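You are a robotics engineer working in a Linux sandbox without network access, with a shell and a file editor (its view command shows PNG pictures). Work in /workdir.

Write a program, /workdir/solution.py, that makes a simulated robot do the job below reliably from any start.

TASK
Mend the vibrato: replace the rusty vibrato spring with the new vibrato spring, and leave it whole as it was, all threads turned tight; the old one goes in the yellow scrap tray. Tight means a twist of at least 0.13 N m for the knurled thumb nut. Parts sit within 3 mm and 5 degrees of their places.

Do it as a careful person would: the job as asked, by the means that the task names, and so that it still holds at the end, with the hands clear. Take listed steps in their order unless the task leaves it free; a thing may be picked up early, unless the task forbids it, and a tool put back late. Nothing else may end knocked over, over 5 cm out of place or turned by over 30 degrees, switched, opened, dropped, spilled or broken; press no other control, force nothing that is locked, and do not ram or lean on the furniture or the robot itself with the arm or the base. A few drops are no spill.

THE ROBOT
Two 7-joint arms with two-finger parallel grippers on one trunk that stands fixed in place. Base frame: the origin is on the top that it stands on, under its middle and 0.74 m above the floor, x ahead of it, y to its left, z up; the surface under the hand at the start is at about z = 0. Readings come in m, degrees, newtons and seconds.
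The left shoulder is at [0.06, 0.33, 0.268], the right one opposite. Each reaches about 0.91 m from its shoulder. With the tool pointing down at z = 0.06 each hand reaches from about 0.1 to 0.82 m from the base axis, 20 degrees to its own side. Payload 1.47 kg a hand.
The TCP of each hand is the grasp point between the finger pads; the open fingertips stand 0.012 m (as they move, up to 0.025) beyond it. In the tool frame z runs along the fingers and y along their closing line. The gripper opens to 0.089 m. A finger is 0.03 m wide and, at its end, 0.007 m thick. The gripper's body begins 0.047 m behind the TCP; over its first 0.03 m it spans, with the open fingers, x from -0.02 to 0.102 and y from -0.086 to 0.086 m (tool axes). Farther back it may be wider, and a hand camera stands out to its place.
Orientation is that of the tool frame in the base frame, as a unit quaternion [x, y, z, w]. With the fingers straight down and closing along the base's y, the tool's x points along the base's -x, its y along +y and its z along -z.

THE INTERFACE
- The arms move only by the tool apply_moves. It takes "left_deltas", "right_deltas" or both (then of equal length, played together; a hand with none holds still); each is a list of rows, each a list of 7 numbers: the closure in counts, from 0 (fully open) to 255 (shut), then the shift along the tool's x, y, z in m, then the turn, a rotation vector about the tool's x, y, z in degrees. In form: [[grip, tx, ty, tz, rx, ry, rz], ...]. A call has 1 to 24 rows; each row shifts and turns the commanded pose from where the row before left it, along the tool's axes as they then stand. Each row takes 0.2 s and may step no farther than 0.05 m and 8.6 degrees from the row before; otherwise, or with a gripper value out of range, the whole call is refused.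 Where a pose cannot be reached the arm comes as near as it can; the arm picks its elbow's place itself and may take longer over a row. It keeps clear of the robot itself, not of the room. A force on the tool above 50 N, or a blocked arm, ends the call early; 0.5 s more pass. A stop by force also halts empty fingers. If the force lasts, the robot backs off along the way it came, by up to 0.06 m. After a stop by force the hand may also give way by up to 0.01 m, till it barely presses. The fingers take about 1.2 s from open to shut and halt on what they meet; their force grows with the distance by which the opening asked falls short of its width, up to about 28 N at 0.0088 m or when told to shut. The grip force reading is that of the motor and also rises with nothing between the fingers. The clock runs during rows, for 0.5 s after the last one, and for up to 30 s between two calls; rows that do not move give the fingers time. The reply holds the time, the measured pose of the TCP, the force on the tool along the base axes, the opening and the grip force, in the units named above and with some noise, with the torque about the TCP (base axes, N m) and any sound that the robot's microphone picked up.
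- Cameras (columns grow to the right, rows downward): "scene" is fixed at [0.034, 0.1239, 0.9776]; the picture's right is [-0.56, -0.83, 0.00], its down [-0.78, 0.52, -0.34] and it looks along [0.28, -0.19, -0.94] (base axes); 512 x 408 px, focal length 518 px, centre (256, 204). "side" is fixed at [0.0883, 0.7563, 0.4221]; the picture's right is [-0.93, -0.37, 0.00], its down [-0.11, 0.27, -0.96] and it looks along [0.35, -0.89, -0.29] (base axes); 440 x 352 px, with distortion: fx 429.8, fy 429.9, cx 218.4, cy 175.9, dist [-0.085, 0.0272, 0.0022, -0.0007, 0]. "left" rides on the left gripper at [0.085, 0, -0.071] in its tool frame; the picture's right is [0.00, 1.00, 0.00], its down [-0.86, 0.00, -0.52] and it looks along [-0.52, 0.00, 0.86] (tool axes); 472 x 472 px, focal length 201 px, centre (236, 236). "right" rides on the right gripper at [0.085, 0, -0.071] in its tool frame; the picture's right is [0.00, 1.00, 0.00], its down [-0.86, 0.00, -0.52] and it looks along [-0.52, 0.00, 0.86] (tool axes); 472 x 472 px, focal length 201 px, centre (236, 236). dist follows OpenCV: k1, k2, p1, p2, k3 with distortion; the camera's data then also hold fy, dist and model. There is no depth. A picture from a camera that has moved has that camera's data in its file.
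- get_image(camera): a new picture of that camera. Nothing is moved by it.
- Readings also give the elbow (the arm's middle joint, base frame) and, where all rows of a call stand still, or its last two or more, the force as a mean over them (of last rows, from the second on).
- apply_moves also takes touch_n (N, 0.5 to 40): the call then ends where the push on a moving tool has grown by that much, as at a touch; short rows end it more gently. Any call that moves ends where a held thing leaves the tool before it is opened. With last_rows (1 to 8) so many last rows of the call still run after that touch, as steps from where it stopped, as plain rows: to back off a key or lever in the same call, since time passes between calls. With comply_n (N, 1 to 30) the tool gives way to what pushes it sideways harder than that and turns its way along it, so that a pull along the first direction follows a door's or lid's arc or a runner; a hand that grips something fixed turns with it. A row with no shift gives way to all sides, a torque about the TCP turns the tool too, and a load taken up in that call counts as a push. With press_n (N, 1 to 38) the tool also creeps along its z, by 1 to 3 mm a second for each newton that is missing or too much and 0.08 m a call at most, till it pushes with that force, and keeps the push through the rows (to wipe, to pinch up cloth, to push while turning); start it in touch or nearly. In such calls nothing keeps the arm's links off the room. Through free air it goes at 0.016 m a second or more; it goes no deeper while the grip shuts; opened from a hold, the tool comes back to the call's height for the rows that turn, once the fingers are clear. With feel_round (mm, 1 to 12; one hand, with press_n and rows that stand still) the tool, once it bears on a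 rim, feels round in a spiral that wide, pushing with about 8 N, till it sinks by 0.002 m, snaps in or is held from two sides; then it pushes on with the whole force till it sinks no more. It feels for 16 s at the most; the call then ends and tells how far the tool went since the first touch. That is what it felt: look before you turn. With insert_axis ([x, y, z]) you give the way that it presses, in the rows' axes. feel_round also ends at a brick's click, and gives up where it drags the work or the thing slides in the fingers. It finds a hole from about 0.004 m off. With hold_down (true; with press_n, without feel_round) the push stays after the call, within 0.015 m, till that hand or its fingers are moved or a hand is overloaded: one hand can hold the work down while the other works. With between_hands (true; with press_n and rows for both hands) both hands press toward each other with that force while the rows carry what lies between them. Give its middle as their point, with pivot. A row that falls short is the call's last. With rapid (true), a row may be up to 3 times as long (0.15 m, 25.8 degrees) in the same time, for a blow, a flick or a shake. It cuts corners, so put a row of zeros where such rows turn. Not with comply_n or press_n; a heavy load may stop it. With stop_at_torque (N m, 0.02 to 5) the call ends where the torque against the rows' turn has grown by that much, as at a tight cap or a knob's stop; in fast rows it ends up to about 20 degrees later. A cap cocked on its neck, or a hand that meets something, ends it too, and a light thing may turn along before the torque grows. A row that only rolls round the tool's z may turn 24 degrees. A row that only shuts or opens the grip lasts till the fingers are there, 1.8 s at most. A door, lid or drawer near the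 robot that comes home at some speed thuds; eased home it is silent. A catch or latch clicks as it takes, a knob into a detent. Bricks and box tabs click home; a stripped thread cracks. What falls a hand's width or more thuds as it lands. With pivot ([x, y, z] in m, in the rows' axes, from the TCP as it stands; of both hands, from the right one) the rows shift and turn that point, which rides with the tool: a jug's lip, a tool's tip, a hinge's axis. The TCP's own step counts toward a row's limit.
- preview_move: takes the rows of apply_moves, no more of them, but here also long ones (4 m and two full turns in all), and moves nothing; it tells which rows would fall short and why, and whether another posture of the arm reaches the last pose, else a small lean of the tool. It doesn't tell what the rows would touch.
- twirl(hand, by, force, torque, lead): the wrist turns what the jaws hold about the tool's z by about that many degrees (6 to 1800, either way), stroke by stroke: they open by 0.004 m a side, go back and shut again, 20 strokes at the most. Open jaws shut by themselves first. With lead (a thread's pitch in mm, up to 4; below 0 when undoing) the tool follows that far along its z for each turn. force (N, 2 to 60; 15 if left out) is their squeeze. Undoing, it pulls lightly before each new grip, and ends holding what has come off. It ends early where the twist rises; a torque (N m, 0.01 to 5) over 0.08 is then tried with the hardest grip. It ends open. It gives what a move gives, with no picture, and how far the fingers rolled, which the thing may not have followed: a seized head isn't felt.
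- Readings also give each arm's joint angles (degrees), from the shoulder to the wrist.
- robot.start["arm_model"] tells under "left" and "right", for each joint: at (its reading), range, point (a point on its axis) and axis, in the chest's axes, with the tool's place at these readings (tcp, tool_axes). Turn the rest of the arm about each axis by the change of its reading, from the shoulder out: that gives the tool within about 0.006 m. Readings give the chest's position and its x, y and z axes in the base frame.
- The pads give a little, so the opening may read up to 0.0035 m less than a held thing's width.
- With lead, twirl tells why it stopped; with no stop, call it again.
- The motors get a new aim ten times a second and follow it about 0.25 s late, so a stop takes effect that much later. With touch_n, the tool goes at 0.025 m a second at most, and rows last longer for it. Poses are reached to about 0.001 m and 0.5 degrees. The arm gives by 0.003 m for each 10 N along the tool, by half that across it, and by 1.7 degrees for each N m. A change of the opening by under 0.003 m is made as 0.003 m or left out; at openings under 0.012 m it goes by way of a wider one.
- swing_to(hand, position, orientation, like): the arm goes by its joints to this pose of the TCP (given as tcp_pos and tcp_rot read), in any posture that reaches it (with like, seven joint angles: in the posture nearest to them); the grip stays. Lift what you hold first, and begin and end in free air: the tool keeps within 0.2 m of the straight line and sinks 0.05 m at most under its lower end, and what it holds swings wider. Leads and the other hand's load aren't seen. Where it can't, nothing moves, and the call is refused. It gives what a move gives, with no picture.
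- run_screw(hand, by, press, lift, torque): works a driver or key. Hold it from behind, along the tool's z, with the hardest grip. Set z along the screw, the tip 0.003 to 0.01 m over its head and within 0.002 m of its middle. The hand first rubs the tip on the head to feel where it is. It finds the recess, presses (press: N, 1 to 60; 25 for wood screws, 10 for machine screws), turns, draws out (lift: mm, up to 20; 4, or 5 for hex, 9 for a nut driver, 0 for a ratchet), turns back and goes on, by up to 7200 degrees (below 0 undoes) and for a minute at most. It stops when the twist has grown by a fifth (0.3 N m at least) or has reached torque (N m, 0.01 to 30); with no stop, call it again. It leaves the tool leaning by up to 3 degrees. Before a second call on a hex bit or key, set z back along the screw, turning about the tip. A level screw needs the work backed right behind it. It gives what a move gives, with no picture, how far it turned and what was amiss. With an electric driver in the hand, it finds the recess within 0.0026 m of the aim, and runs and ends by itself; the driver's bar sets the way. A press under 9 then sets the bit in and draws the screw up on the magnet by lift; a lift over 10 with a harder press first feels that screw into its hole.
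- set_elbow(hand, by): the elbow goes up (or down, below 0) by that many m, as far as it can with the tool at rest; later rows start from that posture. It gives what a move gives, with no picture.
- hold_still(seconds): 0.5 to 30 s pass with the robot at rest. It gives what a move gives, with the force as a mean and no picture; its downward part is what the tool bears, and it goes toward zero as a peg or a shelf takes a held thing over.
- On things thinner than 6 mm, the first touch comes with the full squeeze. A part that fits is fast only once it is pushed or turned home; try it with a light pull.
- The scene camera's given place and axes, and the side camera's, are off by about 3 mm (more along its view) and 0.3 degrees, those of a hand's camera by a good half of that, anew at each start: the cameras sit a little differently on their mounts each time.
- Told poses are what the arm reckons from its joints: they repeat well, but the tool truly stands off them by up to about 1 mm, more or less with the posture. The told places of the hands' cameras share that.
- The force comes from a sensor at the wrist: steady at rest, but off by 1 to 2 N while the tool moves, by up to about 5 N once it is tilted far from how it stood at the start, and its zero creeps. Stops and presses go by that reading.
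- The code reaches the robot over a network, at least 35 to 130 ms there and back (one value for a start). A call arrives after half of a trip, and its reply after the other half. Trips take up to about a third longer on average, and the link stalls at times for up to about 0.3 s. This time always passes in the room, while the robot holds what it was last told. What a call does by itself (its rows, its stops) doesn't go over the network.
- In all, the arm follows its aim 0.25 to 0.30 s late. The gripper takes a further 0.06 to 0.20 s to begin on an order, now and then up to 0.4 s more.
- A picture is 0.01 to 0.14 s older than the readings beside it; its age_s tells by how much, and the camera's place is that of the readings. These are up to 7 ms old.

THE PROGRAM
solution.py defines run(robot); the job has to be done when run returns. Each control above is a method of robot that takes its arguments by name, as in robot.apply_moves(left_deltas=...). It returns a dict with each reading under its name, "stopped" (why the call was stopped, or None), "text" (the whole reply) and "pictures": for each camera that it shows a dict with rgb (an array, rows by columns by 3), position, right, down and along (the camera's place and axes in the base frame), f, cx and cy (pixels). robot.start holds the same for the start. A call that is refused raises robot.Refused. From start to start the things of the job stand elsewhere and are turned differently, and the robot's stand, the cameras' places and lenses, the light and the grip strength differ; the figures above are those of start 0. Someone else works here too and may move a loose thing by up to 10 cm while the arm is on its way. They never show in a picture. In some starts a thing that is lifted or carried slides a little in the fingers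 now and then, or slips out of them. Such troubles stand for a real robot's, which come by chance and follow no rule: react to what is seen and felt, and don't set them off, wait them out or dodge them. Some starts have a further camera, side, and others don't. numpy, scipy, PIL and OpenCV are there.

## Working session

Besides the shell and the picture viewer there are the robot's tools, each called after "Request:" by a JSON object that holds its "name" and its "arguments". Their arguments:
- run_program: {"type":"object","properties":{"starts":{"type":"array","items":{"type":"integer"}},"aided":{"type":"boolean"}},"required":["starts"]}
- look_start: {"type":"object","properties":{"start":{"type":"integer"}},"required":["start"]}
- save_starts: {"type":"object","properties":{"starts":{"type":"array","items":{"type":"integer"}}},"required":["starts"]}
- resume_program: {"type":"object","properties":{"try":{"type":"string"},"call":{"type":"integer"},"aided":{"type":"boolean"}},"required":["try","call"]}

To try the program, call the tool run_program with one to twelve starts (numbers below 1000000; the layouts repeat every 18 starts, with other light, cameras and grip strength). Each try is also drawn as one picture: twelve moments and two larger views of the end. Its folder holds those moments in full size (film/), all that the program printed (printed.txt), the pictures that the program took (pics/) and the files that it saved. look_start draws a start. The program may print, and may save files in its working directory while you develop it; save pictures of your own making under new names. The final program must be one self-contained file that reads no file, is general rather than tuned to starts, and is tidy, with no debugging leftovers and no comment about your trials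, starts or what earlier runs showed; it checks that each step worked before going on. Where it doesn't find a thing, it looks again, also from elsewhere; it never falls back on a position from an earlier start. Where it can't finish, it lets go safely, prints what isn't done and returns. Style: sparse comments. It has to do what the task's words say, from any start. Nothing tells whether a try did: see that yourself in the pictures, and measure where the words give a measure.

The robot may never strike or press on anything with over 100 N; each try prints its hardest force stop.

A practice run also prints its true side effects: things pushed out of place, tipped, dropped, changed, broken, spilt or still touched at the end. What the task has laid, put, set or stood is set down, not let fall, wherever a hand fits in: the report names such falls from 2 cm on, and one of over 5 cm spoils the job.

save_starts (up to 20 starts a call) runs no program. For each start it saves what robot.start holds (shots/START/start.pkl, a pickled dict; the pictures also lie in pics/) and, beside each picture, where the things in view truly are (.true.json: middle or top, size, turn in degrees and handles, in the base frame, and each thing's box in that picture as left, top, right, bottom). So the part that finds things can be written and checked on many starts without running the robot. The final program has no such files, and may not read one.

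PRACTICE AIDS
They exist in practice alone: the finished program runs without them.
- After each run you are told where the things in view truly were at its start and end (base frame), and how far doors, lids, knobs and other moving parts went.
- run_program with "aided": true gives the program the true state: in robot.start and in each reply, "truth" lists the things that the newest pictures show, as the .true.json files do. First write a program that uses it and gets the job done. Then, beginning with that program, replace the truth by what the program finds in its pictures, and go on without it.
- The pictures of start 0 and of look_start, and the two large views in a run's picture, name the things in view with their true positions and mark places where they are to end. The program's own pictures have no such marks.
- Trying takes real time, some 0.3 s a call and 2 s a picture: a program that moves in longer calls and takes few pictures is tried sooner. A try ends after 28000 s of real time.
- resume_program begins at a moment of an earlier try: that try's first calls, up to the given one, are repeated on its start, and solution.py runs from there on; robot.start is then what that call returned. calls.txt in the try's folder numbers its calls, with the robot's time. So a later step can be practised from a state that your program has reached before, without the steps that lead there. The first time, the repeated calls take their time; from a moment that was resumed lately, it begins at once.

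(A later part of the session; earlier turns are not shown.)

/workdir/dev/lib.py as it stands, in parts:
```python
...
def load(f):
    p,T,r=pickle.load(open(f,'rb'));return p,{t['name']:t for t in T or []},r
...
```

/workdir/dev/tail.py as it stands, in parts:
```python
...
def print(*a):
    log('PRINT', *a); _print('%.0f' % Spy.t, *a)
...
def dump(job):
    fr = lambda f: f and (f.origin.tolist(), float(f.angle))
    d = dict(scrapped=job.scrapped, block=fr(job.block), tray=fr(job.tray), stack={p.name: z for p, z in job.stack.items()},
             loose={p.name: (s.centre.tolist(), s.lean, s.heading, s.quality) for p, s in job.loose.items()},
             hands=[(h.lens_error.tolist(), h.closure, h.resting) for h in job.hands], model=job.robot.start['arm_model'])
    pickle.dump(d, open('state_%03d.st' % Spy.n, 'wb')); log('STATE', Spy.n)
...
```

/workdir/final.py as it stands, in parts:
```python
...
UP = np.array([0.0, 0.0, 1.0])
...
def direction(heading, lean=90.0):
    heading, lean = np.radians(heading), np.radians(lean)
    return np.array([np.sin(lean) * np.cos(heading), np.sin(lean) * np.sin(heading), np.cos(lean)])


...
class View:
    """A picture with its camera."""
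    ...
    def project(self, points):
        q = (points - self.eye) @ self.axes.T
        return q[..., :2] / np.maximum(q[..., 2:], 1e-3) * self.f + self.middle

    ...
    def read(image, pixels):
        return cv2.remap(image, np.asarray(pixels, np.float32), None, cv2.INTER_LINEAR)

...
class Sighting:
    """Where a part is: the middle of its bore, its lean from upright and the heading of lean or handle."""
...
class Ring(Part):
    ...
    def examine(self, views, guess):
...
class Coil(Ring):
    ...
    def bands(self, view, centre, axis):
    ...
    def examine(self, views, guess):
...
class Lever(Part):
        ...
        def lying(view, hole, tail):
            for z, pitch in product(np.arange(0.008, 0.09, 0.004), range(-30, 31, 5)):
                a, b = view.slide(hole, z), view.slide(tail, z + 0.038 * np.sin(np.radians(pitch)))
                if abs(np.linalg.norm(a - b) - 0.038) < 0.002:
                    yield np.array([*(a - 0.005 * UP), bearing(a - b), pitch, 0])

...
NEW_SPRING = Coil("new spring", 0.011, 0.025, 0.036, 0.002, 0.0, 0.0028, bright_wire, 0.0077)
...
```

```bash
cd /workdir && cat src/c_hand.py; cat dev/tail.py dev/lib.py dev/show.py dev/st.sh dev/m_drop.py; ls runs/035_start50 | head -150
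```

```text
# ---------------------------------------------------------------- hands

def rows_between(start, turn, goal, closure, stride, arc):
    """Rows that lead from a position and rotation to a pose, turning by 'turn' about the vertical."""
    position, rotation = start
    rest = (rotation.inv() * Rotation.from_euler("z", -turn, degrees=True) * goal.rotation).as_rotvec()
    shift = goal.position - position
    count = int(max(1, np.ceil(np.linalg.norm(shift) / stride), np.ceil((abs(turn) + np.degrees(np.linalg.norm(rest))) / arc)))
    stages = [Rotation.from_euler("z", turn * share, degrees=True) * rotation * Rotation.from_rotvec(rest * share)
              for share in np.linspace(0, 1, count + 1)]
    return [[closure, *a.inv().apply(shift / count).tolist(), *(a.inv() * b).as_rotvec(degrees=True).tolist()]
            for a, b in zip(stages, stages[1:])]


def gripper_points(opening):
    """Points on the outside of the gripper, in the tool frame."""
    half = opening / 2
    fingers = [(x, side * (half + out), z) for x in (-0.015, 0, 0.015) for side in (-1, 1)
               for out, z in ((0, TIP), (0.009, TIP), (0.016, 0.012), (0.024, -0.015), (0.04, -0.035))]
    body = [(x, y, z) for y in np.linspace(-0.05, 0.05, 9) for x, z in ((-0.022, -0.047), (0.022, -0.047), (-0.045, -0.1))]
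    camera = [(x, y, -0.047) for x in np.linspace(0.04, 0.105, 7) for y in (-0.02, -0.007, 0.007, 0.02)]
    return np.array(fingers + body + camera + [(-0.06, 0, -0.2)])


class Hand:
    def __init__(self, robot, name):
        self.robot, self.name, self.side = robot, name, 1 if name == "left" else -1
        self.column = flat(robot.start["arm_model"][name]["point"][0])
        self.lens_error = np.zeros(3)
        self.closure, self.resting = 0, False
        self.held = self.lost = self.offset = None
        self.width = self.upright_tilt = self.handle = self.roll = 0.0
        self.reply = robot.start
        self.adopt_pose()

    def reading(self, key):
        return np.array(self.reply[f"{self.name}_{key}"])

    @property
    def position(self):
        return self.reading("tcp_pos")

    @property
    def rotation(self):
        return Rotation.from_quat(self.reading("tcp_rot"))

    def easy_yaw(self, point):
        """The yaw at which the wrist is in the middle of its range."""
        return self.side * 180 + bearing(point - self.column)

    def pose(self, position, yaw, tilt=0.0):
        easy = self.easy_yaw(position)
        return Pose(np.array(position, float), easy + wrap(yaw - easy), tilt)

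    def adopt_pose(self):
        """Takes the measured pose as the commanded one."""
        self.aim = (self.position, self.rotation)
        rough = self.easy_yaw(self.position) + self.side * self.reading("joint angles")[6]
        yaw = rough + wrap(bearing(self.rotation.apply([0, 1, 0])) - 90 - rough)
        ahead = self.rotation.apply([0, 0, 1])
        self.goal = Pose(self.position, yaw, float(np.degrees(np.arctan2(ahead @ direction(yaw), -ahead[2]))))

    def accept(self, reply):
        self.reply, self.resting = reply, False
        if self.held and ("left the tool" in (reply["stopped"] or "") or self.reading("opening") < self.width - 0.004):
            self.lost, self.held = self.held, None
            self.adopt_pose()
            raise Setback(f"the {self.lost.name} slipped out of the fingers")
        return reply["stopped"]

    def play(self, rows, **options):
        return self.accept(self.robot.apply_moves(**{f"{self.name}_deltas": rows}, **options))

    def move(self, goal, stride=0.04, **options):
        """Moves in a straight line; tells whether something stopped it."""
        rows = rows_between(self.aim, goal.yaw - self.goal.yaw, goal, self.closure, stride, 8.4)
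        for first in range(0, len(rows), 24):
            if self.play(rows[first:first + 24], **options):
                self.adopt_pose()
                return True
        error, twist = self.position - goal.position, (goal.rotation.inv() * self.rotation).as_rotvec()
        if np.linalg.norm(error) > 0.002 or np.linalg.norm(twist) > 0.03:
            self.adopt_pose()
        else:
            self.aim = (goal.position + 0.3 * error, goal.rotation * Rotation.from_rotvec(0.3 * twist))
            self.goal = goal
        return False

    def reach(self, goal, tolerance=0.003, stride=0.04):
        for _ in range(3):
            if self.move(goal, stride):
                raise Setback(f"the {self.name} hand was stopped: {self.reply['stopped']}")
            if gap(self.position, goal.position) < tolerance and abs(self.position[2] - goal.position[2]) < 0.002:
                return
        if np.linalg.norm(self.position - goal.position) > 0.003:
            raise Setback(f"the {self.name} hand fell short")

    def rise(self, z=CRUISE_Z, stride=0.02):
        if self.position[2] < z - 0.003:
            self.move(self.goal.at_height(z), stride)

    def route(self, goal):
        """Poses on the way to a goal at cruising height, round the arm's own column."""
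        start, way = flat(self.goal.position), flat(goal.position - self.goal.position)
        share = (self.column - start) @ way / (way @ way + 1e-9)
        outward = start + share * way - self.column
        if 0.1 < share < 0.9 and np.linalg.norm(outward) < 0.2:
            point = self.column + 0.25 * direction(np.clip(bearing(outward), -60, 60))
            z = max(self.goal.position[2], goal.position[2])
            return [Pose(flat(point, z), (self.goal.yaw + goal.yaw) / 2, goal.tilt), goal]
        return [goal]

    def travel(self, goal):
        self.rise()
        for stage in self.route(goal):
            self.reach(stage)
        if not goal.tilt:
            self.straighten()

    def straighten(self):
        """Raises the elbow again where it has sagged."""
        if self.reading("elbow")[2] < 0.44:
            self.accept(self.robot.set_elbow(hand=self.name, by=0.2))

    def can_reach(self, goal):
        start, yaw, rows = self.aim, self.goal.yaw, []
        for stage in [self.goal.at_height(max(CRUISE_Z, self.goal.position[2])), *self.route(goal.at_height(CRUISE_Z)), goal]:
            rows += rows_between(start, stage.yaw - yaw, stage, self.closure, 0.3, 45)
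            start, yaw = (stage.position, stage.rotation), stage.yaw
        return "short" not in self.robot.preview_move(**{f"{self.name}_deltas": rows[:24]})["text"]

    def lower(self, goal, force=3.0):
        """Goes down gently to a pose; tells whether it touched something first."""
        return self.move(goal, 0.002, touch_n=force)

    def approach(self, goal, margin):
        """Comes straight down by touch, the last 'margin' of the way gently."""
        over = goal.at_height(min(goal.position[2] + margin, CRUISE_Z))
        return self.move(over, 0.005, touch_n=3) or self.lower(goal)

    def set_opening(self, opening, wait=True):
        self.closure = float(np.interp(opening, [0, 0.008, 0.0188, 0.03, 0.054, 0.0888], [255, 230, 200, 170, 100, 0]))
        if wait:
            self.play([[self.closure, 0, 0, 0, 0, 0, 0]])

    def grip(self, part, centre, upright_tilt=0.0):
        self.set_opening(part.squeeze)
        self.width = self.reading("opening")
        if not (0.007 if part is ARM else 2 * part.radius - 0.003) < self.width < 2 * part.radius + 0.008:
            raise Setback(f"the grip missed the {part.name}")
        self.held, self.upright_tilt, self.roll = part, upright_tilt, 0.0
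        self.offset = self.rotation.inv().apply(centre - self.position) * [1, 0, 1]

    def release(self):
        self.held = None
        self.set_opening(self.reading("opening") + 0.012)

    def shift(self, vector, stride=0.01):
        self.reach(Pose(self.goal.position + vector, self.goal.yaw, self.goal.tilt), stride=stride)

    def carrying(self, centre, yaw, tilt=0.0):
        """The pose that brings the middle of the held part to a point."""
        return self.pose(centre - Pose(centre, yaw, tilt).rotation.apply(self.offset), yaw, tilt)

    def feel_for_hole(self):
        self.play([[self.closure, 0, 0, 0, 0, 0, 0]] * 2, press_n=8, feel_round=4)
        self.adopt_pose()

    def twirl(self, by, **options):
        self.held = None
        self.accept(self.robot.twirl(hand=self.name, by=by, force=20, lead=float(np.sign(by)), **options))
        self.adopt_pose()
        return self.reply["stopped"] or ""

    def look(self):
        view = View(self.robot.get_image(camera=self.name)["pictures"][self.name])
        view.eye -= self.rotation.apply(self.lens_error)
        return view

    def resting_pose(self):
        return self.pose([0.3, 0.45 * self.side, 0.3], 150 * self.side)

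    def swing(self, goal, posture):
        self.accept(self.robot.swing_to(hand=self.name, position=goal.position.tolist(),
                                        orientation=goal.rotation.as_quat().tolist(), like=posture))
        self.adopt_pose()

    def unfold(self):
        """Swings the arm to its resting place, in a plain posture."""
        self.swing(self.resting_pose(), [-20, -45, 0, 135, 0, 88, -10])
        self.resting = True

    def rest(self):
        if not self.resting:
            self.rise(0.17, 0.04)
            for stage in self.route(self.resting_pose()):
                self.move(stage)
            self.straighten()
            self.resting = True



# ======== development only
import pickle, time as _time, traceback
np.set_printoptions(suppress=True, precision=4, linewidth=200)
_LOG = open('log.txt', 'w')
def log(*a): _print(*a, file=_LOG, flush=True)
_print = print
def print(*a):
    log('PRINT', *a); _print('%.0f' % Spy.t, *a)
class Spy:
    T = {}; n = 0; t = 0; hook = None
    def __init__(s, robot): s.r = robot; s.start = robot.start; s.Refused = robot.Refused
    def __getattr__(s, name):
        def f(**k):
            if s.hook: s.hook(name, k)
            r = getattr(s.r, name)(**k); Spy.n += 1
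            if r.get('truth'): Spy.T = {t['name']: t for t in r['truth']}
            if name == 'get_image':
                p = r['pictures'][k['camera']]; nm = '%03d_%s' % (Spy.n, k['camera'])
                q = dict(p); h = getattr(Spy.job, k['camera'], None) if k['camera'] != 'scene' else None
                if h: q['position'] = np.array(p['position']) - h.rotation.apply(h.lens_error)
                pickle.dump((q, r.get('truth'), {}), open(nm + '.pkl', 'wb')); log(Spy.n, '   pic', nm)
            elif name == 'preview_move':
                if 'short' in r['text']: log(Spy.n, '   preview', r['text'][:130])
            else:
                h = k.get('hand') or ('left' if 'left_deltas' in k else 'right'); Spy.t = r['time_s']
                ex = [l[:110] for l in r['text'].split('\n') if not l.startswith(('left_', 'right_', 'chest', 'time_s', 'left joints', 'right joints', 'stopped', 'stops so far'))]
                o = {a: b for a, b in k.items() if a in ('touch_n', 'press_n', 'by')}
                log(Spy.n, '  ', h[0], r['time_s'], name[:5], len(k.get(h + '_deltas', [])), o or '', r[h + '_tcp_pos'], 'Fz', r[h + '_contact_force'][2], 'op', r[h + '_opening'], 'J', [int(j) for j in r[h + '_joint angles']], (r['stopped'] or '').replace('the force on the tool changed by as much as was asked', 'TOUCH')[:85], ex or '')
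            return r
        return f
KEY = {NUT: 'knurled thumb nut', WASHER: 'fibre washer', ARM: 'vibrato arm', OLD_SPRING: 'rusty vibrato spring', NEW_SPRING: 'new vibrato spring'}
def truth(part):
    t = Spy.T.get(KEY[part])
    if not t: return None
    c = np.array(t['centre'])
    if part is ARM: c = c + 0.043 * direction(t['yaw'], 90 - (t['tilt'] if t['tilt'] < 30 else 0))
    return c, t['yaw'], t['tilt']
def _show(x):
    if isinstance(x, (Hand, Part)): return x.name
    if isinstance(x, tuple): return [_show(i) for i in x]
    if isinstance(x, Sighting): return 'S(%s lean %.0f head %.1f q %.2f%s)' % (x.centre, x.lean, x.heading, x.quality, ' roll %.0f' % x.roll if x.roll else '')
    if isinstance(x, Pose): return 'P(%s %.0f %.0f)' % (x.position, x.yaw, x.tilt)
    if isinstance(x, (View, list)): return ''
    if isinstance(x, float): return round(x, 4)
    return x
def _wrap(name):
    f = getattr(Job, name)
    def g(self, *a, **k):
        if name not in ('choose', 'register', 'stack_height', 'find_tray'): log('>', name, *[_show(x) for x in a if name != 'choose'], _time.strftime('%M:%S'))
        r = f(self, *a, **k); ex = ''
        if name == 'inspect':
            t = truth(a[1]); ex = t and ('truth', t, 'err', r and ((r.centre - t[0]) * 1e3).round(1))
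        if name in ('register', 'calibrate', 'find_block'):
            t = Spy.T.get('vibrato tailpiece'); ex = (self.block.origin, round(self.block.angle, 2), t and (t['centre'], t['yaw']))
            if name == 'calibrate': ex += (a[0].lens_error * 1e3,)
            if name == 'register' and a[0].held and truth(a[0].held):
                h = a[0]; t = truth(h.held); ex += ('in hand', (h.rotation.inv().apply(t[0] - h.position) * 1e3).round(1), t[1:], 'thought', (h.offset * 1e3).round(1))
        if name == 'find_tray': t = Spy.T.get('yellow scrap tray'); ex = (self.tray, t and (t['centre'], t['yaw']))
        if r is not None or ex: log('<', name, _show(r), ex)
        return r
    setattr(Job, name, g)
for _n in 'find_block calibrate register find_tray inspect choose grasp take_from_stud set_down stack_height seat put_on_stud tighten recover turn_over topple tumble'.split(): _wrap(_n)
PARTS = {p.name: p for p in KEY}
def dump(job):
    fr = lambda f: f and (f.origin.tolist(), float(f.angle))
    d = dict(scrapped=job.scrapped, block=fr(job.block), tray=fr(job.tray), stack={p.name: z for p, z in job.stack.items()},
             loose={p.name: (s.centre.tolist(), s.lean, s.heading, s.quality) for p, s in job.loose.items()},
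             hands=[(h.lens_error.tolist(), h.closure, h.resting) for h in job.hands], model=job.robot.start['arm_model'])
    pickle.dump(d, open('state_%03d.st' % Spy.n, 'wb')); log('STATE', Spy.n)
def restore(job, d):
    fr = lambda f: f and Frame(np.array(f[0]), f[1])
    job.block, job.tray = fr(d['block']), fr(d['tray']); job.stack = {PARTS[n]: z for n, z in d['stack'].items()}
    job.loose = {PARTS[n]: Sighting(np.array(s[0]), *s[1:]) for n, s in d['loose'].items()}
    job.prepared = True; job.scrapped = d.get('scrapped', OLD_SPRING not in job.stack)
    for h, (e, c, r) in zip(job.hands, d['hands']): h.lens_error, h.closure, h.resting = np.array(e), c, r
_next = Job.next_step
def next_step(self):
    if self.prepared and getattr(Spy, 'dumped', 0) != Spy.n: dump(self); Spy.dumped = Spy.n
    return _next(self)
Job.next_step = next_step
STATE = None
def main(job): job.run()
def run(robot):
    if STATE: robot.start.setdefault('arm_model', STATE['model']); Spy.n = STATE['n']
    Spy.job = Job(Spy(robot)); t0 = _time.time()
    if STATE: restore(Spy.job, STATE)
    try: main(Spy.job); log('REAL', _time.time() - t0, _time.process_time())
    except Exception: log(traceback.format_exc()); raise
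import glob,pickle,os,sys,json
import numpy as np,cv2
np.set_printoptions(suppress=True,precision=4,linewidth=200)
exec(''.join(open(f).read() for f in sorted(glob.glob('/workdir/src/[ab]*.py'))))
def load(f):
    p,T,r=pickle.load(open(f,'rb'));return p,{t['name']:t for t in T or []},r
def tr(T,n):
    t=[v for k,v in T.items() if n in k and 'centre' in v];return np.array(t[0]['centre']) if t else None
def shot(s):
    d=pickle.load(open(f'/workdir/shots/{s}/start.pkl','rb'));T={}
    for f in glob.glob(f'/workdir/shots/{s}/pics/*.true.json'):
        j=json.load(open(f));j=j if isinstance(j,list) else j.get('things',j)
        for t in j:T[t['name']]=t
    return d,T
def toolR(v):
    y=v.axes[0];x=-0.8556*v.axes[1]-0.5176*v.axes[2];return np.array([x,y,np.cross(x,y)]).T
import sys,pickle,cv2,numpy as np
# show.py out cols size pkl...
out,cols,size=sys.argv[1],int(sys.argv[2]),int(sys.argv[3]);ims=[]
for f in sys.argv[4:]:
    p=pickle.load(open(f,'rb'))[0];im=p['rgb'][:,:,::-1];s=size/max(im.shape[:2])
    im=cv2.resize(im,None,fx=s,fy=s,interpolation=cv2.INTER_CUBIC if s>1 else cv2.INTER_AREA);im=(255*(im/255.)**0.8).astype(np.uint8)
    cv2.putText(im,f.split('start')[-1][:-4],(3,14),0,0.5,(0,255,255),1);ims.append(im)
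W=np.zeros((size*((len(ims)+cols-1)//cols),size*cols,3),np.uint8)
for k,i in enumerate(ims):W[k//cols*size:k//cols*size+i.shape[0],k%cols*size:k%cols*size+i.shape[1]]=i
cv2.imwrite(out,W)
# st.sh state-file main.py
cd /workdir; python -c "
import pickle,sys;d=pickle.load(open('$1','rb'));d['n']=int('$1'[-6:-3]);print('\nSTATE = pickle.loads(%r)'%pickle.dumps(d))" > dev/_state.py; shift; sh dev/build.sh dev/tail.py dev/_state.py "$@"

def toss(job, hand, rng, part, box):
    p = job.block.at([rng.uniform(*box[:2]), rng.uniform(*box[2:]), CRUISE_Z])
    tilt = rng.choice([0, -15, -30, -45]); yaw = job.work_yaw(hand) + rng.uniform(-50, 50)
    try:
        hand.travel(hand.pose(p, yaw, tilt)); hand.held = None; hand.set_opening(0.045); hand.lost = part
    except Setback as e: print(e)
    job.recover(); hand.move(hand.pose(hand.position, yaw)); job.robot.hold_still(seconds=1.5)
    return p
def drops(job, part, box, n, seed):
    rng = np.random.default_rng(seed); hand = None
    for k in range(n):
        t0 = Spy.t; n0 = Spy.n
        for attempt in range(4):
            try:
                hand = job.fetch(part, attempt == 2); break
            except (Setback, job.robot.Refused) as e:
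                print('  ', e); job.recover(); hand = None
        print(k, 'got' if hand else 'FAILED', 'calls', n0, Spy.n)
        if not hand: return
        toss(job, hand, rng, part, box)
        job.look_at(hand, hand.position, 0.05, 0, 0.2); t = truth(part)
        print('   landed', t and (job.block.local(t[0]).round(3), t[1:]))
003_scene.pkl
005_left.pkl
007_left.pkl
009_left.pkl
011_left.pkl
015_right.pkl
017_right.pkl
019_right.pkl
022_scene.pkl
024_left.pkl
040_left.pkl
053_left.pkl
068_right.pkl
075_right.pkl
083_right.pkl
085_right.pkl
087_right.pkl
090_scene.pkl
092_right.pkl
094_right.pkl
105_left.pkl
107_left.pkl
118_right.pkl
120_right.pkl
131_left.pkl
133_left.pkl
141_left.pkl
143_left.pkl
152_right.pkl
154_right.pkl
163_left.pkl
165_left.pkl
167_left.pkl
173_left.pkl
175_left.pkl
calls.txt
film
film.png
log.txt
pics
printed.txt
solution.py
state_022.st
state_038.st
state_051.st
state_064.st
state_087.st
state_101.st
state_114.st
state_127.st
state_139.st
state_148.st
state_159.st
state_171.st
state_179.st
```

```bash
cd /workdir && grep -n -A22 "^> grasp right new spring S\[ 0.3334" runs/035_start50/log.txt | cut -c1-220; python dev/show.py v.png 3 472 runs/035_start50/{094_right,105_left,107_left,118_right,120_right,154_right}.pkl
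```

```text
(no output)
```

View /workdir/v.png

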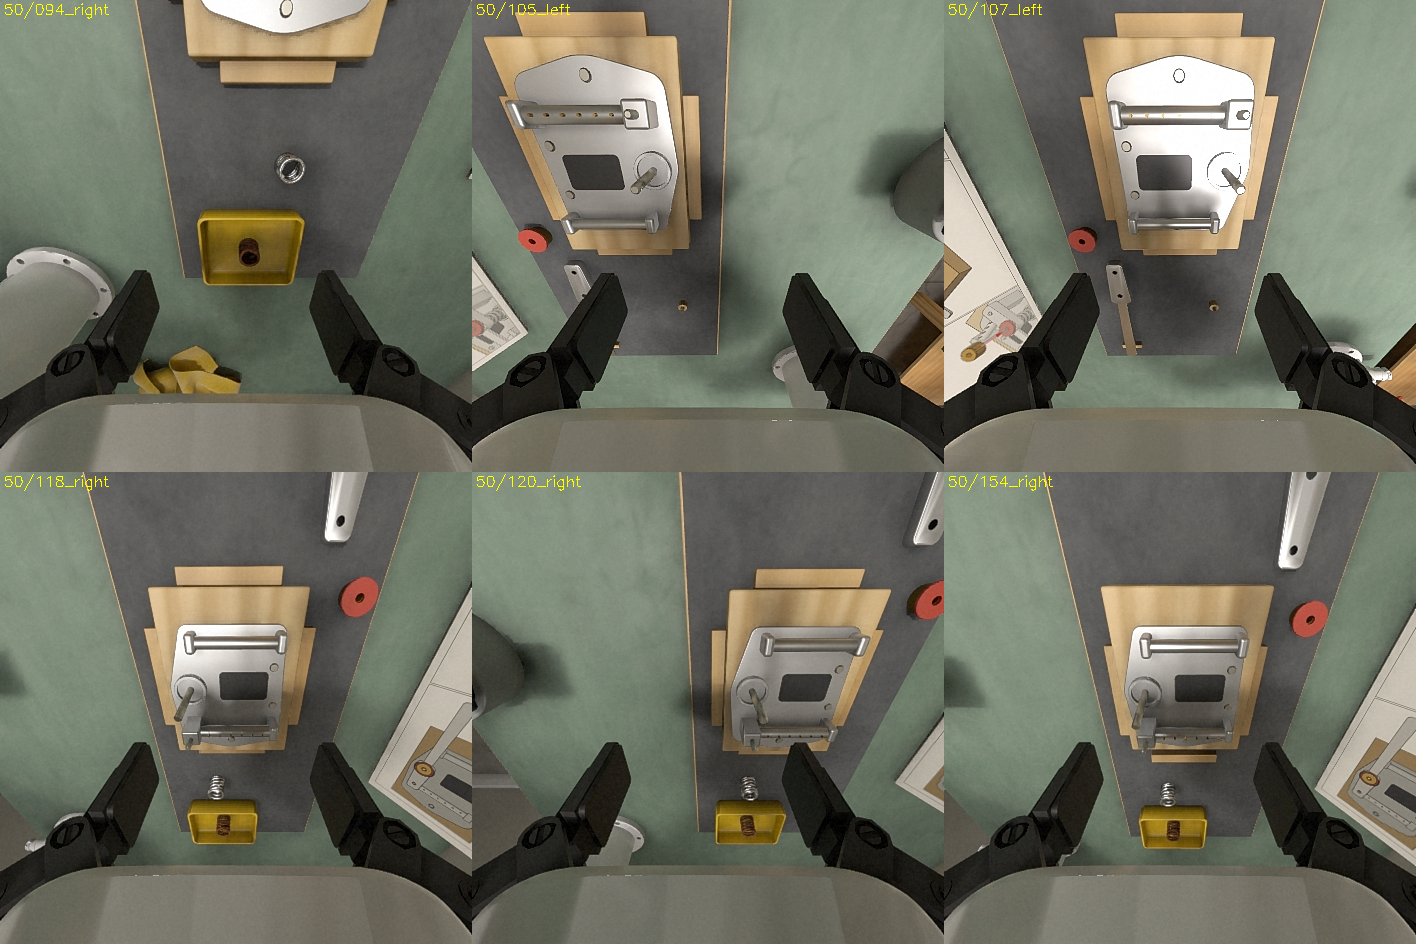

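```bash
cd /workdir && awk '/STATE 87/,/STATE 127/' runs/035_start50/log.txt | cut -c1-230; cat dev/br.sh; ls dev
```

```text
STATE 87
88    r 321.9 apply 1  [0.3024, -0.3396, 0.1701] Fz -0.1 op 0.0883 J [-4, -45, 2, 163, 1, 61, -93]  
89    r 324.1 apply 8  [0.2999, -0.4503, 0.3005] Fz 0.4 op 0.0883 J [-28, -42, 0, 140, 0, 81, -57]  
90    pic 090_scene
> inspect right new spring S([ 0.3271 -0.1693  0.02  ] lean 0 head 0.0 q 0.00) 54:11
91    r 327.4 apply 8  [0.3678, -0.2154, 0.1328] Fz 0.1 op 0.0883 J [0, -20, 20, 153, 9, 46, -76]  
92    pic 092_right
93    r 328.7 apply 3  [0.288, -0.2159, 0.1317] Fz 0.2 op 0.0883 J [7, -39, 21, 165, 16, 52, -76]  
94    pic 094_right
< inspect S([ 0.3334 -0.1698  0.0245] lean 0 head 0.0 q 0.86) ('truth', (array([ 0.334, -0.171,  0.025]), 41.0, 0), 'err', array([-0.6,  1.2, -0.5]))
> grasp right new spring S([ 0.3334 -0.1698  0.0245] lean 0 head 0.0 q 0.86) 54:18
< choose P([ 0.3334 -0.1698  0.0475] -90 0) 
96    r 331.4 apply 2  [0.3338, -0.1693, 0.1314] Fz -0.1 op 0.0352 J [4, -23, 26, 155, 14, 47, -70]  
97    r 334.8 apply 14 {'touch_n': 3} [0.3329, -0.1693, 0.0659] Fz 0.1 op 0.0352 J [2, -12, 29, 159, 11, 31, -67]  
98    r 337.3 apply 10 {'touch_n': 3.0} [0.333, -0.1688, 0.0479] Fz -0.3 op 0.0352 J [1, -7, 30, 159, 8, 27, -65]  
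99    r 338.7 apply 1  [0.3331, -0.1687, 0.0481] Fz 0.1 op 0.0216 J [1, -7, 30, 159, 8, 27, -65]  
100    r 341.1 apply 9  [0.3331, -0.1698, 0.1327] Fz -0.4 op 0.0211 J [4, -24, 27, 155, 14, 47, -70]  
< grasp True 
> put_on_stud right 54:30
101    r 342.5 apply 4  [0.2798, -0.0181, 0.1329] Fz -0.1 op 0.0 J [9, -12, 44, 143, 11, 46, -44] stopped in row 4 (right hand): the held thing left the tool; the commanded pose is no 
PRINT Setback: the new spring slipped out of the fingers.
> recover 54:32
STATE 101
102    r 343.3 apply 1  [0.2795, -0.0181, 0.1699] Fz -0.1 op 0.0 J [11, -17, 42, 140, 14, 53, -46]  
103    r 346.3 apply 12  [0.2997, -0.4504, 0.3003] Fz -0.1 op 0.0 J [-19, -42, -5, 140, -3, 81, -52]  
> inspect left new spring S([ 0.2811 -0.0193  0.0485] lean 0 head 90.0 q 1.00) 54:37
104    l 350.1 apply 12  [0.2412, 0.0255, 0.1327] Fz 0.1 op 0.0888 J [22, -17, 36, 148, 14, 46, -42]  
105    pic 105_left
106    l 351.9 apply 2  [0.3198, 0.0251, 0.1325] Fz 0.3 op 0.0888 J [15, -6, 33, 139, 5, 45, -44]  
107    pic 107_left
< inspect S([0.2811 0.0225 0.0415] lean 90 head 180.0 q 0.62) ('truth', (array([ 0.297, -0.172,  0.025]), 39.0, 0), 'err', array([-15.9, 194.5,  16.5]))
> grasp left new spring S([0.2811 0.0225 0.0415] lean 90 head 180.0 q 0.62) 54:47
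< choose P([0.2636 0.0225 0.06  ] 0 18) 
109    l 357.3 apply 13  [0.2629, 0.022, 0.133] Fz 0.0 op 0.0347 J [28, -19, 35, 153, -9, 34, -109]  
110    l 360.1 apply 11 {'touch_n': 3} [0.2638, 0.0224, 0.0782] Fz 0.0 op 0.0347 J [19, -8, 42, 155, -25, 24, -95]  
111    l 362.7 apply 10 {'touch_n': 3.0} [0.2627, 0.0224, 0.0598] Fz -0.3 op 0.0347 J [15, -3, 44, 155, -36, 22, -86]  
112    l 364.1 apply 1  [0.2627, 0.0226, 0.0598] Fz 0.7 op 0.016 J [15, -3, 44, 155, -36, 22, -86]  
PRINT Setback: the grip missed the new spring.
> recover 55:02
113    l 365.3 apply 1  [0.2639, 0.0224, 0.0597] Fz 0.1 op 0.0275 J [15, -3, 44, 155, -36, 22, -86]  
114    l 366.7 apply 4  [0.2628, 0.0221, 0.1325] Fz -0.6 op 0.0275 J [28, -19, 35, 154, -9, 33, -109]  
STATE 114
115    l 367.4 apply 1  [0.2635, 0.0226, 0.1699] Fz -0.1 op 0.0275 J [32, -24, 31, 151, -5, 41, -113]  
116    l 372.4 apply 21  [0.3001, 0.4495, 0.3014] Fz 0.1 op 0.0275 J [-23, -42, -2, 140, -1, 82, -55]  
> inspect right new spring S([0.2811 0.0225 0.0415] lean 90 head 180.0 q 0.62) 55:13
117    r 376.1 apply 12  [0.322, -0.0236, 0.132] Fz 0.0 op 0.0888 J [10, -5, 38, 139, 5, 45, -44]  
118    pic 118_right
119    r 378.2 apply 3  [0.2406, -0.0217, 0.1322] Fz 0.2 op 0.0888 J [18, -17, 40, 147, 15, 46, -42]  
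120    pic 120_right
< inspect S([0.2801 0.0251 0.0415] lean 90 head 0.0 q 0.78) ('truth', (array([ 0.297, -0.172,  0.025]), 39.0, 0), 'err', array([-16.9, 197.1,  16.5]))
> grasp right new spring S([0.2801 0.0251 0.0415] lean 90 head 0.0 q 0.78) 55:20
< choose P([0.2844 0.0251 0.0643] -180 18) 
122    r 382.6 apply 13  [0.2846, 0.0261, 0.1315] Fz 0.0 op 0.0347 J [4, 9, 48, 125, 8, 59, 47]  
123    r 385.2 apply 10 {'touch_n': 3} [0.284, 0.0254, 0.0826] Fz 0.5 op 0.0347 J [7, 16, 45, 128, 3, 51, 50]  
124    r 387.8 apply 10 {'touch_n': 3.0} [0.2844, 0.0254, 0.064] Fz 0.2 op 0.0347 J [8, 19, 44, 128, 1, 48, 51]  
125    r 389.2 apply 1  [0.2846, 0.0246, 0.0639] Fz 0.0 op 0.016 J [8, 19, 44, 128, 1, 48, 51]  
PRINT Setback: the grip missed the new spring.
> recover 55:34
126    r 390.4 apply 1  [0.2849, 0.0254, 0.0641] Fz 0.1 op 0.0275 J [8, 19, 44, 128, 1, 48, 51]  
127    r 391.8 apply 4  [0.2847, 0.0256, 0.1323] Fz 0.4 op 0.0275 J [5, 9, 47, 125, 8, 59, 47]  
STATE 127
# br.sh log [pattern]: brief log
grep -v -e '   pic' -e '^[0-9]' -e STATE -e '> recover' -e '^< grasp' "$1" | grep -E "${2:-.}" | sed 's/array//g; s/np.float64//g; s/ [0-9][0-9]:[0-9][0-9]$//; s/  */ /g; s/(\[/[/g; s/\])/]/g' | cut -c1-190
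_state.py
base.py
br.sh
build.sh
cal.pkl
col.py
crops.py
e1.py
e2.py
e3.py
e4.py
e5.py
e6.py
ed.py
good_016.py
good_035.py
hand0.py
lib.py
m1.py
m_drop.py
m_spring.py
maps.py
mont.py
o1.py
o2.py
show.py
st.sh
t1.py
t10.py
t11.py
t12.py
t13.py
t14.py
t15.py
t16.py
t17.py
t18.py
t2.py
t3.py
t4.py
t5.py
t6.py
t7.py
t8.py
t9.py
tail.py
tri.py
```

```bash
cd /workdir && ls runs | tr '\n' ' '; cat > dev/t19.py <<'E'
exec(open('/workdir/dev/lib.py').read())
out=[]
for f in sorted(glob.glob('/workdir/runs/*/*_[lr]*.pkl')):
    try: p,T,r=load(f)
    except Exception as e: continue
    t=T.get('new vibrato spring')
    if t and t.get('tilt',0)>20 and t['centre'][2]<0.075:
        v=View(p);c=np.array(t['centre']);px=v.project(c)
        if (px>20).all() and px[0]<450 and px[1]<380 and np.linalg.norm(v.eye-c)<0.26:
            out.append(f);print(f[14:],c,t['tilt'],t['yaw'],px.round(),round(np.linalg.norm(v.eye-c),3))
pickle.dump(out,open('/workdir/dev/lying.pkl','wb'))
E
python dev/t19.py
```

```text
002_start0 003_start0 004_start0 005_start0 006_start0 007_start0 008_start0 009_start1 009_start10 009_start13 009_start14 009_start15 009_start16 009_start17 009_start2 009_start3 009_start4 009_start5 009_start8 010_start1 010_start11 010_start14 010_start16 010_start2 010_start3 010_start4 010_start5 010_start6 010_start7 010_start8 010_start9 011_start4 012_start0 012_start1 013_start0 014_start20 014_start22 014_start28 014_start31 014_start34 014_start35 015_start1 015_start28 016_start2 016_start22 016_start27 017_start2 018_start2 019_start2 020_start2 021_start36 021_start37 021_start39 021_start40 021_start41 021_start42 021_start43 021_start44 022_start2 023_start41 024_start41 025_start41 026_start2 027_start2 028_start2 029_start2 030_start2 031_start2 032_start2 033_start2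 034_start2 035_start45 035_start46 035_start47 035_start48 035_start49 035_start50 035_start51 035_start52 035_start53 035_start56 035_start58 035_start62 014_start28/029_right.pkl [ 0.193 -0.119  0.011] 90 90.0 [194. 167.] 0.202
014_start28/031_right.pkl [ 0.193 -0.119  0.011] 90 90.0 [273. 176.] 0.204
014_start28/033_right.pkl [ 0.193 -0.119  0.011] 90 90.0 [236. 167.] 0.199
014_start28/035_right.pkl [ 0.193 -0.119  0.011] 90 90.0 [236. 211.] 0.212
014_start28/037_right.pkl [ 0.193 -0.119  0.011] 90 90.0 [236. 182.] 0.169
014_start35/029_right.pkl [ 0.193 -0.138  0.011] 90 88.0 [197. 165.] 0.198
014_start35/031_right.pkl [ 0.193 -0.138  0.011] 90 88.0 [265. 190.] 0.204
014_start35/034_right.pkl [ 0.193 -0.138  0.011] 90 88.0 [229. 163.] 0.195
014_start35/036_right.pkl [ 0.193 -0.138  0.011] 90 88.0 [233. 205.] 0.207
014_start35/038_right.pkl [ 0.193 -0.138  0.011] 90 88.0 [232. 174.] 0.165
015_start28/080_right.pkl [ 0.193 -0.119  0.011] 90 90.0 [90. 57.] 0.244
015_start28/088_right.pkl [ 0.193 -0.119  0.011] 90 90.0 [ 58. 120.] 0.245
015_start28/090_right.pkl [ 0.193 -0.119  0.011] 90 90.0 [152. 121.] 0.206
015_start28/092_right.pkl [ 0.193 -0.119  0.011] 90 90.0 [101.  64.] 0.241
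015_start28/097_right.pkl [ 0.193 -0.119  0.011] 90 90.0 [197. 165.] 0.201
015_start28/099_right.pkl [ 0.193 -0.119  0.011] 90 90.0 [275. 176.] 0.203
015_start28/113_right.pkl [ 0.412 -0.056  0.025] 180 166.0 [191. 177.] 0.19
015_start28/115_right.pkl [ 0.412 -0.056  0.025] 180 166.0 [281. 177.] 0.19
015_start28/149_left.pkl [0.282 0.081 0.049] 180 167.0 [232. 230.] 0.175
015_start28/170_left.pkl [0.282 0.08  0.049] 180 167.0 [234. 231.] 0.175
022_start2/378_left.pkl [0.357 0.187 0.023] 90 158.0 [260. 104.] 0.249
022_start2/380_left.pkl [0.357 0.187 0.023] 90 158.0 [169. 104.] 0.186
022_start2/382_left.pkl [0.357 0.187 0.023] 90 158.0 [382. 105.] 0.211
022_start2/384_left.pkl [0.357 0.187 0.023] 90 158.0 [131. 104.] 0.196
022_start2/386_left.pkl [0.357 0.187 0.023] 90 158.0 [426. 103.] 0.229
022_start2/388_left.pkl [0.357 0.187 0.023] 90 158.0 [103. 117.] 0.207
022_start2/390_left.pkl [0.357 0.187 0.023] 90 158.0 [436.  97.] 0.232
022_start2/392_left.pkl [0.357 0.187 0.023] 90 158.0 [142. 154.] 0.198
022_start2/394_left.pkl [0.357 0.187 0.023] 90 158.0 [405. 153.] 0.232
033_start2/132_right.pkl [ 0.114 -0.065  0.011] 90 -123.0 [184. 172.] 0.202
033_start2/134_right.pkl [ 0.114 -0.065  0.011] 90 -123.0 [270. 171.] 0.199
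033_start2/136_right.pkl [ 0.114 -0.065  0.011] 90 -123.0 [281. 220.] 0.218
033_start2/171_left.pkl [0.182 0.038 0.011] 90 -90.0 [191. 166.] 0.201
033_start2/173_left.pkl [0.182 0.038 0.011] 90 -90.0 [279. 166.] 0.201
033_start2/189_right.pkl [ 0.412 -0.046  0.025] 180 -45.0 [189. 167.] 0.184
033_start2/191_right.pkl [ 0.412 -0.046  0.025] 180 -45.0 [281. 168.] 0.185
033_start2/203_right.pkl [ 0.298 -0.026  0.023] 90 0.0 [235. 176.] 0.256
033_start2/205_right.pkl [ 0.298 -0.026  0.023] 90 0.0 [235. 176.] 0.256
033_start2/207_right.pkl [ 0.298 -0.026  0.023] 90 0.0 [188. 170.] 0.189
033_start2/209_right.pkl [ 0.298 -0.026  0.023] 90 0.0 [281. 169.] 0.188
033_start2/224_right.pkl [ 0.412 -0.055  0.025] 180 135.0 [188. 179.] 0.189
033_start2/226_right.pkl [ 0.412 -0.055  0.025] 180 135.0 [279. 179.] 0.187
033_start2/238_right.pkl [0.323 0.077 0.045] 90 -165.0 [234. 155.] 0.228
033_start2/242_left.pkl [0.323 0.077 0.045] 90 -165.0 [237. 153.] 0.228
033_start2/244_left.pkl [0.323 0.077 0.045] 90 -165.0 [178. 161.] 0.166
033_start2/246_left.pkl [0.323 0.077 0.045] 90 -165.0 [284. 163.] 0.164
033_start2/262_right.pkl [ 0.412 -0.049  0.023] 90 90.0 [187. 170.] 0.189
033_start2/264_right.pkl [ 0.412 -0.049  0.023] 90 90.0 [279. 171.] 0.187
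033_start2/292_right.pkl [ 0.365 -0.049  0.025] 180 -48.0 [273. 180.] 0.259
033_start2/294_right.pkl [ 0.365 -0.049  0.025] 180 -48.0 [273. 181.] 0.258
033_start2/296_right.pkl [ 0.365 -0.049  0.025] 180 -48.0 [184. 167.] 0.186
033_start2/298_right.pkl [ 0.365 -0.049  0.025] 180 -48.0 [277. 166.] 0.185
033_start2/364_right.pkl [ 0.284 -0.299  0.011] 90 -154.0 [195. 174.] 0.2
033_start2/367_right.pkl [ 0.284 -0.299  0.011] 90 -154.0 [260. 174.] 0.198
033_start2/370_right.pkl [ 0.284 -0.299  0.011] 90 -154.0 [263. 227.] 0.219
033_start2/384_right.pkl [ 0.414 -0.041  0.023] 90 -90.0 [187. 164.] 0.187
033_start2/386_right.pkl [ 0.414 -0.041  0.023] 90 -90.0 [281. 164.] 0.187
033_start2/400_right.pkl [ 0.412 -0.056  0.025] 180 15.0 [189. 180.] 0.188
033_start2/402_right.pkl [ 0.412 -0.056  0.025] 180 15.0 [279. 181.] 0.188
033_start2/418_right.pkl [ 0.263 -0.097  0.023] 90 -97.0 [192. 172.] 0.188
033_start2/420_right.pkl [ 0.263 -0.097  0.023] 90 -97.0 [283. 172.] 0.189
033_start2/434_right.pkl [ 0.412 -0.05   0.023] 90 -90.0 [187. 171.] 0.188
033_start2/436_right.pkl [ 0.412 -0.05   0.023] 90 -90.0 [280. 171.] 0.188
035_start46/077_right.pkl [ 0.193 -0.119  0.011] 90 90.0 [102.  70.] 0.24
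035_start46/085_right.pkl [ 0.193 -0.119  0.011] 90 90.0 [ 57. 123.] 0.245
035_start46/087_right.pkl [ 0.193 -0.119  0.011] 90 90.0 [150. 123.] 0.205
035_start46/089_right.pkl [ 0.193 -0.119  0.011] 90 90.0 [101.  66.] 0.24
035_start46/094_right.pkl [ 0.193 -0.119  0.011] 90 90.0 [200. 176.] 0.202
035_start46/096_right.pkl [ 0.193 -0.119  0.011] 90 90.0 [280. 181.] 0.205
035_start46/110_right.pkl [ 0.412 -0.054  0.025] 180 163.0 [191. 177.] 0.189
035_start46/112_right.pkl [ 0.412 -0.054  0.025] 180 163.0 [283. 175.] 0.189
035_start46/128_right.pkl [0.281 0.081 0.049] 180 164.0 [237. 230.] 0.178
035_start46/147_left.pkl [0.281 0.081 0.049] 180 165.0 [237. 229.] 0.182
035_start46/158_left.pkl [0.281 0.081 0.049] 180 164.0 [238. 230.] 0.182
035_start46/164_left.pkl [0.281 0.081 0.049] 180 164.0 [394.  65.] 0.187
035_start46/174_left.pkl [0.281 0.081 0.049] 180 164.0 [239. 231.] 0.183
035_start46/184_left.pkl [0.281 0.081 0.049] 180 164.0 [238. 231.] 0.182
035_start46/190_left.pkl [0.281 0.081 0.049] 180 164.0 [398.  62.] 0.188
035_start46/202_left.pkl [0.281 0.081 0.049] 180 164.0 [238. 231.] 0.182
035_start46/213_left.pkl [0.281 0.081 0.048] 180 164.0 [238. 230.] 0.182
035_start53/077_right.pkl [ 0.193 -0.138  0.011] 90 88.0 [100.  94.] 0.239
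035_start53/085_right.pkl [ 0.193 -0.138  0.011] 90 88.0 [ 61. 145.] 0.245
035_start53/087_right.pkl [ 0.193 -0.138  0.011] 90 88.0 [152. 146.] 0.206
035_start53/089_right.pkl [ 0.193 -0.138  0.011] 90 88.0 [105.  92.] 0.238
035_start53/094_right.pkl [ 0.193 -0.138  0.011] 90 88.0 [194. 168.] 0.199
035_start53/096_right.pkl [ 0.193 -0.138  0.011] 90 88.0 [264. 189.] 0.202
035_start53/110_right.pkl [ 0.413 -0.055  0.025] 180 -169.0 [190. 177.] 0.188
035_start53/112_right.pkl [ 0.413 -0.055  0.025] 180 -169.0 [281. 177.] 0.187
035_start53/128_right.pkl [0.282 0.081 0.049] 180 -167.0 [236. 229.] 0.176
035_start53/147_left.pkl [0.282 0.081 0.049] 180 -167.0 [233. 226.] 0.179
035_start53/154_left.pkl [0.282 0.081 0.049] 180 -167.0 [230. 224.] 0.178
035_start53/160_left.pkl [0.282 0.081 0.049] 180 -167.0 [393.  47.] 0.185
035_start53/170_left.pkl [0.282 0.081 0.049] 180 -167.0 [229. 225.] 0.177
035_start53/177_left.pkl [0.282 0.081 0.049] 180 -167.0 [229. 225.] 0.178
035_start53/183_left.pkl [0.282 0.081 0.049] 180 -167.0 [390.  49.] 0.184
035_start53/193_left.pkl [0.282 0.081 0.049] 180 -167.0 [229. 224.] 0.178
035_start53/205_left.pkl [0.282 0.08  0.048] 180 -167.0 [230. 223.] 0.178
```

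```bash
cd /workdir && cat > dev/t20.py <<'E'
exec(open('/workdir/dev/lib.py').read())
P=[('014_start28',29,31,'right'),('014_start35',29,31,'right'),('015_start28',97,99,'right'),('033_start2',132,134,'right'),('033_start2',171,173,'left'),('033_start2',207,209,'right'),('033_start2',244,246,'left'),('033_start2',262,264,'right'),('033_start2',364,367,'right'),('033_start2',384,386,'right'),('033_start2',418,420,'right'),('033_start2',434,436,'right'),('035_start46',94,96,'right'),('035_start53',94,96,'right')]
N=[('035_start50',105,107,'left',[0.2811,0.0225,0.0415]),('035_start50',118,120,'right',[0.2801,0.0251,0.0415]),('035_start50',131,133,'left',[0.3046,0.0238,0.041]),('035_start50',141,143,'left',[0.3515,0.0375,0.04]),('035_start50',152,154,'right',[0.3346,0.0435,0.0455]),('035_start50',173,175,'left',[0.3426,0.0455,0.0255])]
def crop(p,c):
    v=View(p);x,y=v.project(np.array(c)).round().astype(int);h=24
    return cv2.resize(p['rgb'][y-h:y+h,x-h:x+h,::-1],None,fx=3.4,fy=3.4,interpolation=cv2.INTER_CUBIC)
if __name__=='__main__':
    ims=[]
    for r,a,b,h,*c in P+N:
        for n in(a,b):
            p,T,_=load(f'/workdir/runs/{r}/{n:03d}_{h}.pkl');ims.append(crop(p,c[0] if c else T['new vibrato spring']['centre']))
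    cv2.imwrite('/workdir/v.png',np.vstack([np.hstack(ims[k:k+8]) for k in range(0,40,8)]))
E
python dev/t20.py
```

```text
(no output)
```

View /workdir/v.png

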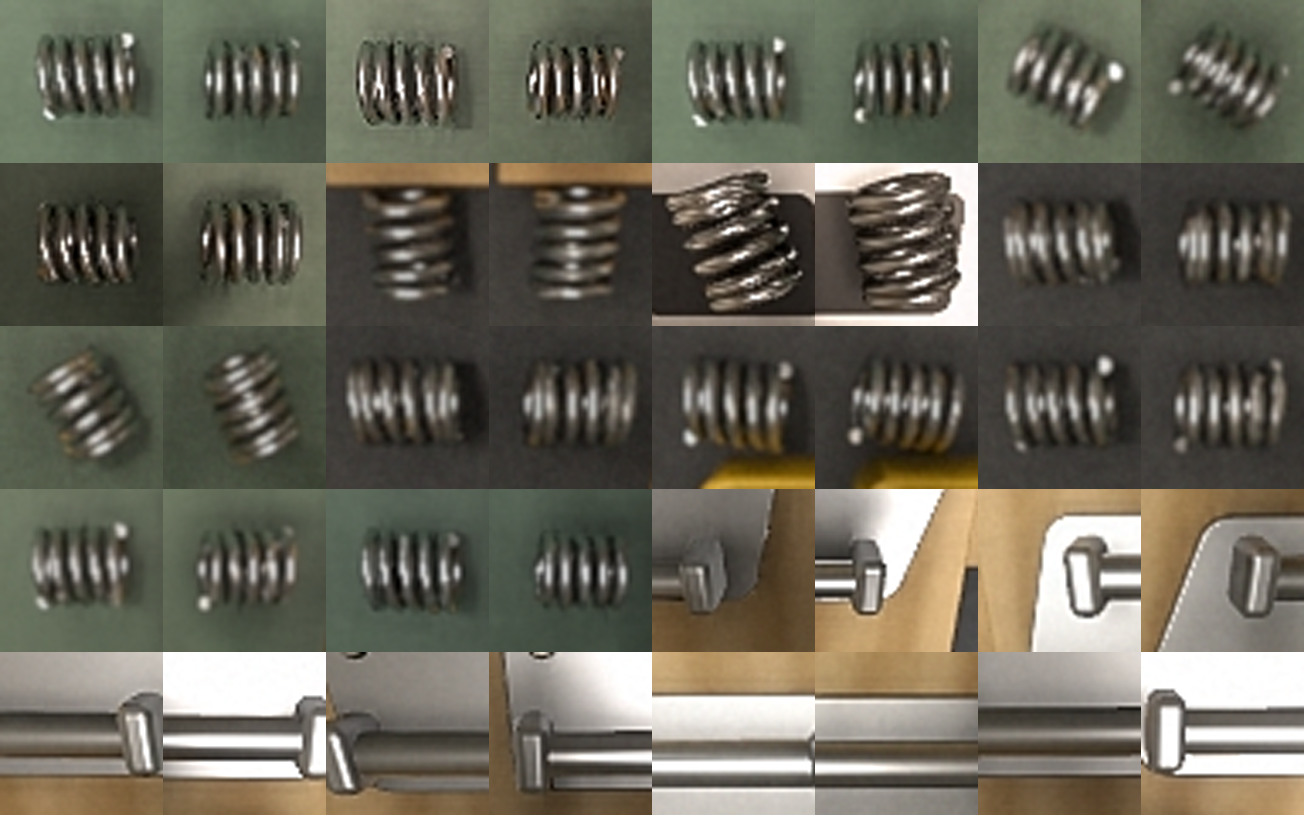

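```bash
cd /workdir && cat > dev/t21.py <<'E'
__name__='x'
exec(open('/workdir/dev/t20.py').read())
def prof(view,centre,axis):
    along, angle = np.meshgrid(np.linspace(-0.012, 0.012, 49), np.radians(np.linspace(-40, 40, 7)))
    along, angle, sideways = along[...,None], angle[...,None], np.cross(axis, UP)
    points = centre + along * axis + 0.0105 * (np.sin(angle) * sideways + np.cos(angle) * UP)
    return view.read(view.root[..., 2], view.project(points))
def per(g):
    out=[]
    for lag in (4,5,9,10):
        pass
    x=np.linspace(-0.012,0.012,49);g=np.gradient(g,axis=1);g=g/(np.abs(g)+0.3);g=g-g.mean(1,keepdims=True)
    ps=np.arange(0.0038,0.0062,0.0002)
    a=np.array([np.mean(np.abs((g*np.exp(2j*np.pi*x/p)).mean(1))) for p in ps])
    return a.max().round(2),ps[a.argmax()].round(4)
for r,a,b,h,*c in P+N:
    L=[load(f'/workdir/runs/{r}/{n:03d}_{h}.pkl') for n in (a,b)];V=[View(l[0]) for l in L]
    g=np.array(c[0] if c else L[0][1]['new vibrato spring']['centre'])
    s=NEW_SPRING.examine(V,Sighting(g+0.001))
    if not s: print(r,a,'none');continue
    ax=direction(s.heading)
    print(r,a,'N' if c else 'P',((s.centre-g)*1e3).round(1),round(s.lean),round(s.quality,2),[round(NEW_SPRING.bands(v,s.centre,ax),2) for v in V],[per(prof(v,s.centre,ax)) for v in V])
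E
python dev/t21.py | sed 's/np.float[0-9]*//g'
```

```text
014_start28 29 P [ 1.   0.3 -7. ] 90 0.94 [0.22, 0.25] [((0.39), (0.0052)), ((0.4), (0.0052))]
014_start35 29 P [  1.   -3.5 -16. ] 90 1.0 [0.28, 0.32] [((0.38), (0.0054)), ((0.41), (0.0054))]
015_start28 97 P [ 1.8  1.4 -3. ] 90 0.97 [0.24, 0.27] [((0.39), (0.0052)), ((0.41), (0.0052))]
033_start2 132 P [  1.4  -2.  -13. ] 90 0.78 [0.23, 0.07] [((0.35), (0.0054)), ((0.3), (0.0054))]
033_start2 171 P [-1.3 -0.1 -8.5] 90 0.98 [0.26, 0.27] [((0.39), (0.0052)), ((0.41), (0.0052))]
033_start2 207 P [ 1.7  1.  -5. ] 90 0.96 [0.22, 0.22] [((0.37), (0.0052)), ((0.39), (0.0052))]
033_start2 244 P [-1.3  1.4 -3. ] 90 0.98 [0.26, 0.19] [((0.38), (0.0048)), ((0.25), (0.0048))]
033_start2 262 P [ 3.3  0.6 -2. ] 90 0.75 [0.13, 0.12] [((0.26), (0.0052)), ((0.33), (0.005))]
033_start2 364 none
033_start2 384 none
033_start2 418 P [ 1.  -1.6 -5. ] 90 0.87 [0.2, 0.1] [((0.37), (0.0054)), ((0.32), (0.0052))]
033_start2 434 P [ 0.6  1.4 -2.5] 90 0.92 [0.16, 0.18] [((0.37), (0.0052)), ((0.4), (0.005))]
035_start46 94 P [ 0.2  0.3 -7. ] 90 0.9 [0.18, 0.2] [((0.36), (0.0054)), ((0.33), (0.0052))]
035_start53 94 P [  2.9  -2.  -12. ] 90 0.86 [0.22, 0.22] [((0.34), (0.0054)), ((0.38), (0.0054))]
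035_start50 105 N [-0.5  1.  -1.5] 90 0.59 [0.15, 0.2] [((0.09), (0.006)), ((0.13), (0.0054))]
035_start50 118 N [-0.1 -1.6 -7.5] 90 0.79 [0.22, 0.22] [((0.16), (0.0058)), ((0.11), (0.0056))]
035_start50 131 N [  9.6   1.8 -13.5] 90 0.73 [0.36, 0.36] [((0.17), (0.006)), ((0.22), (0.006))]
035_start50 141 none
035_start50 152 N [ -6.5  -3.5 -14. ] 90 0.93 [0.4, 0.39] [((0.17), (0.006)), ((0.23), (0.006))]
035_start50 173 N [-11.8  15.6 -60.5] 90 0.85 [0.37, 0.39] [((0.13), (0.0044)), ((0.11), (0.0054))]
```

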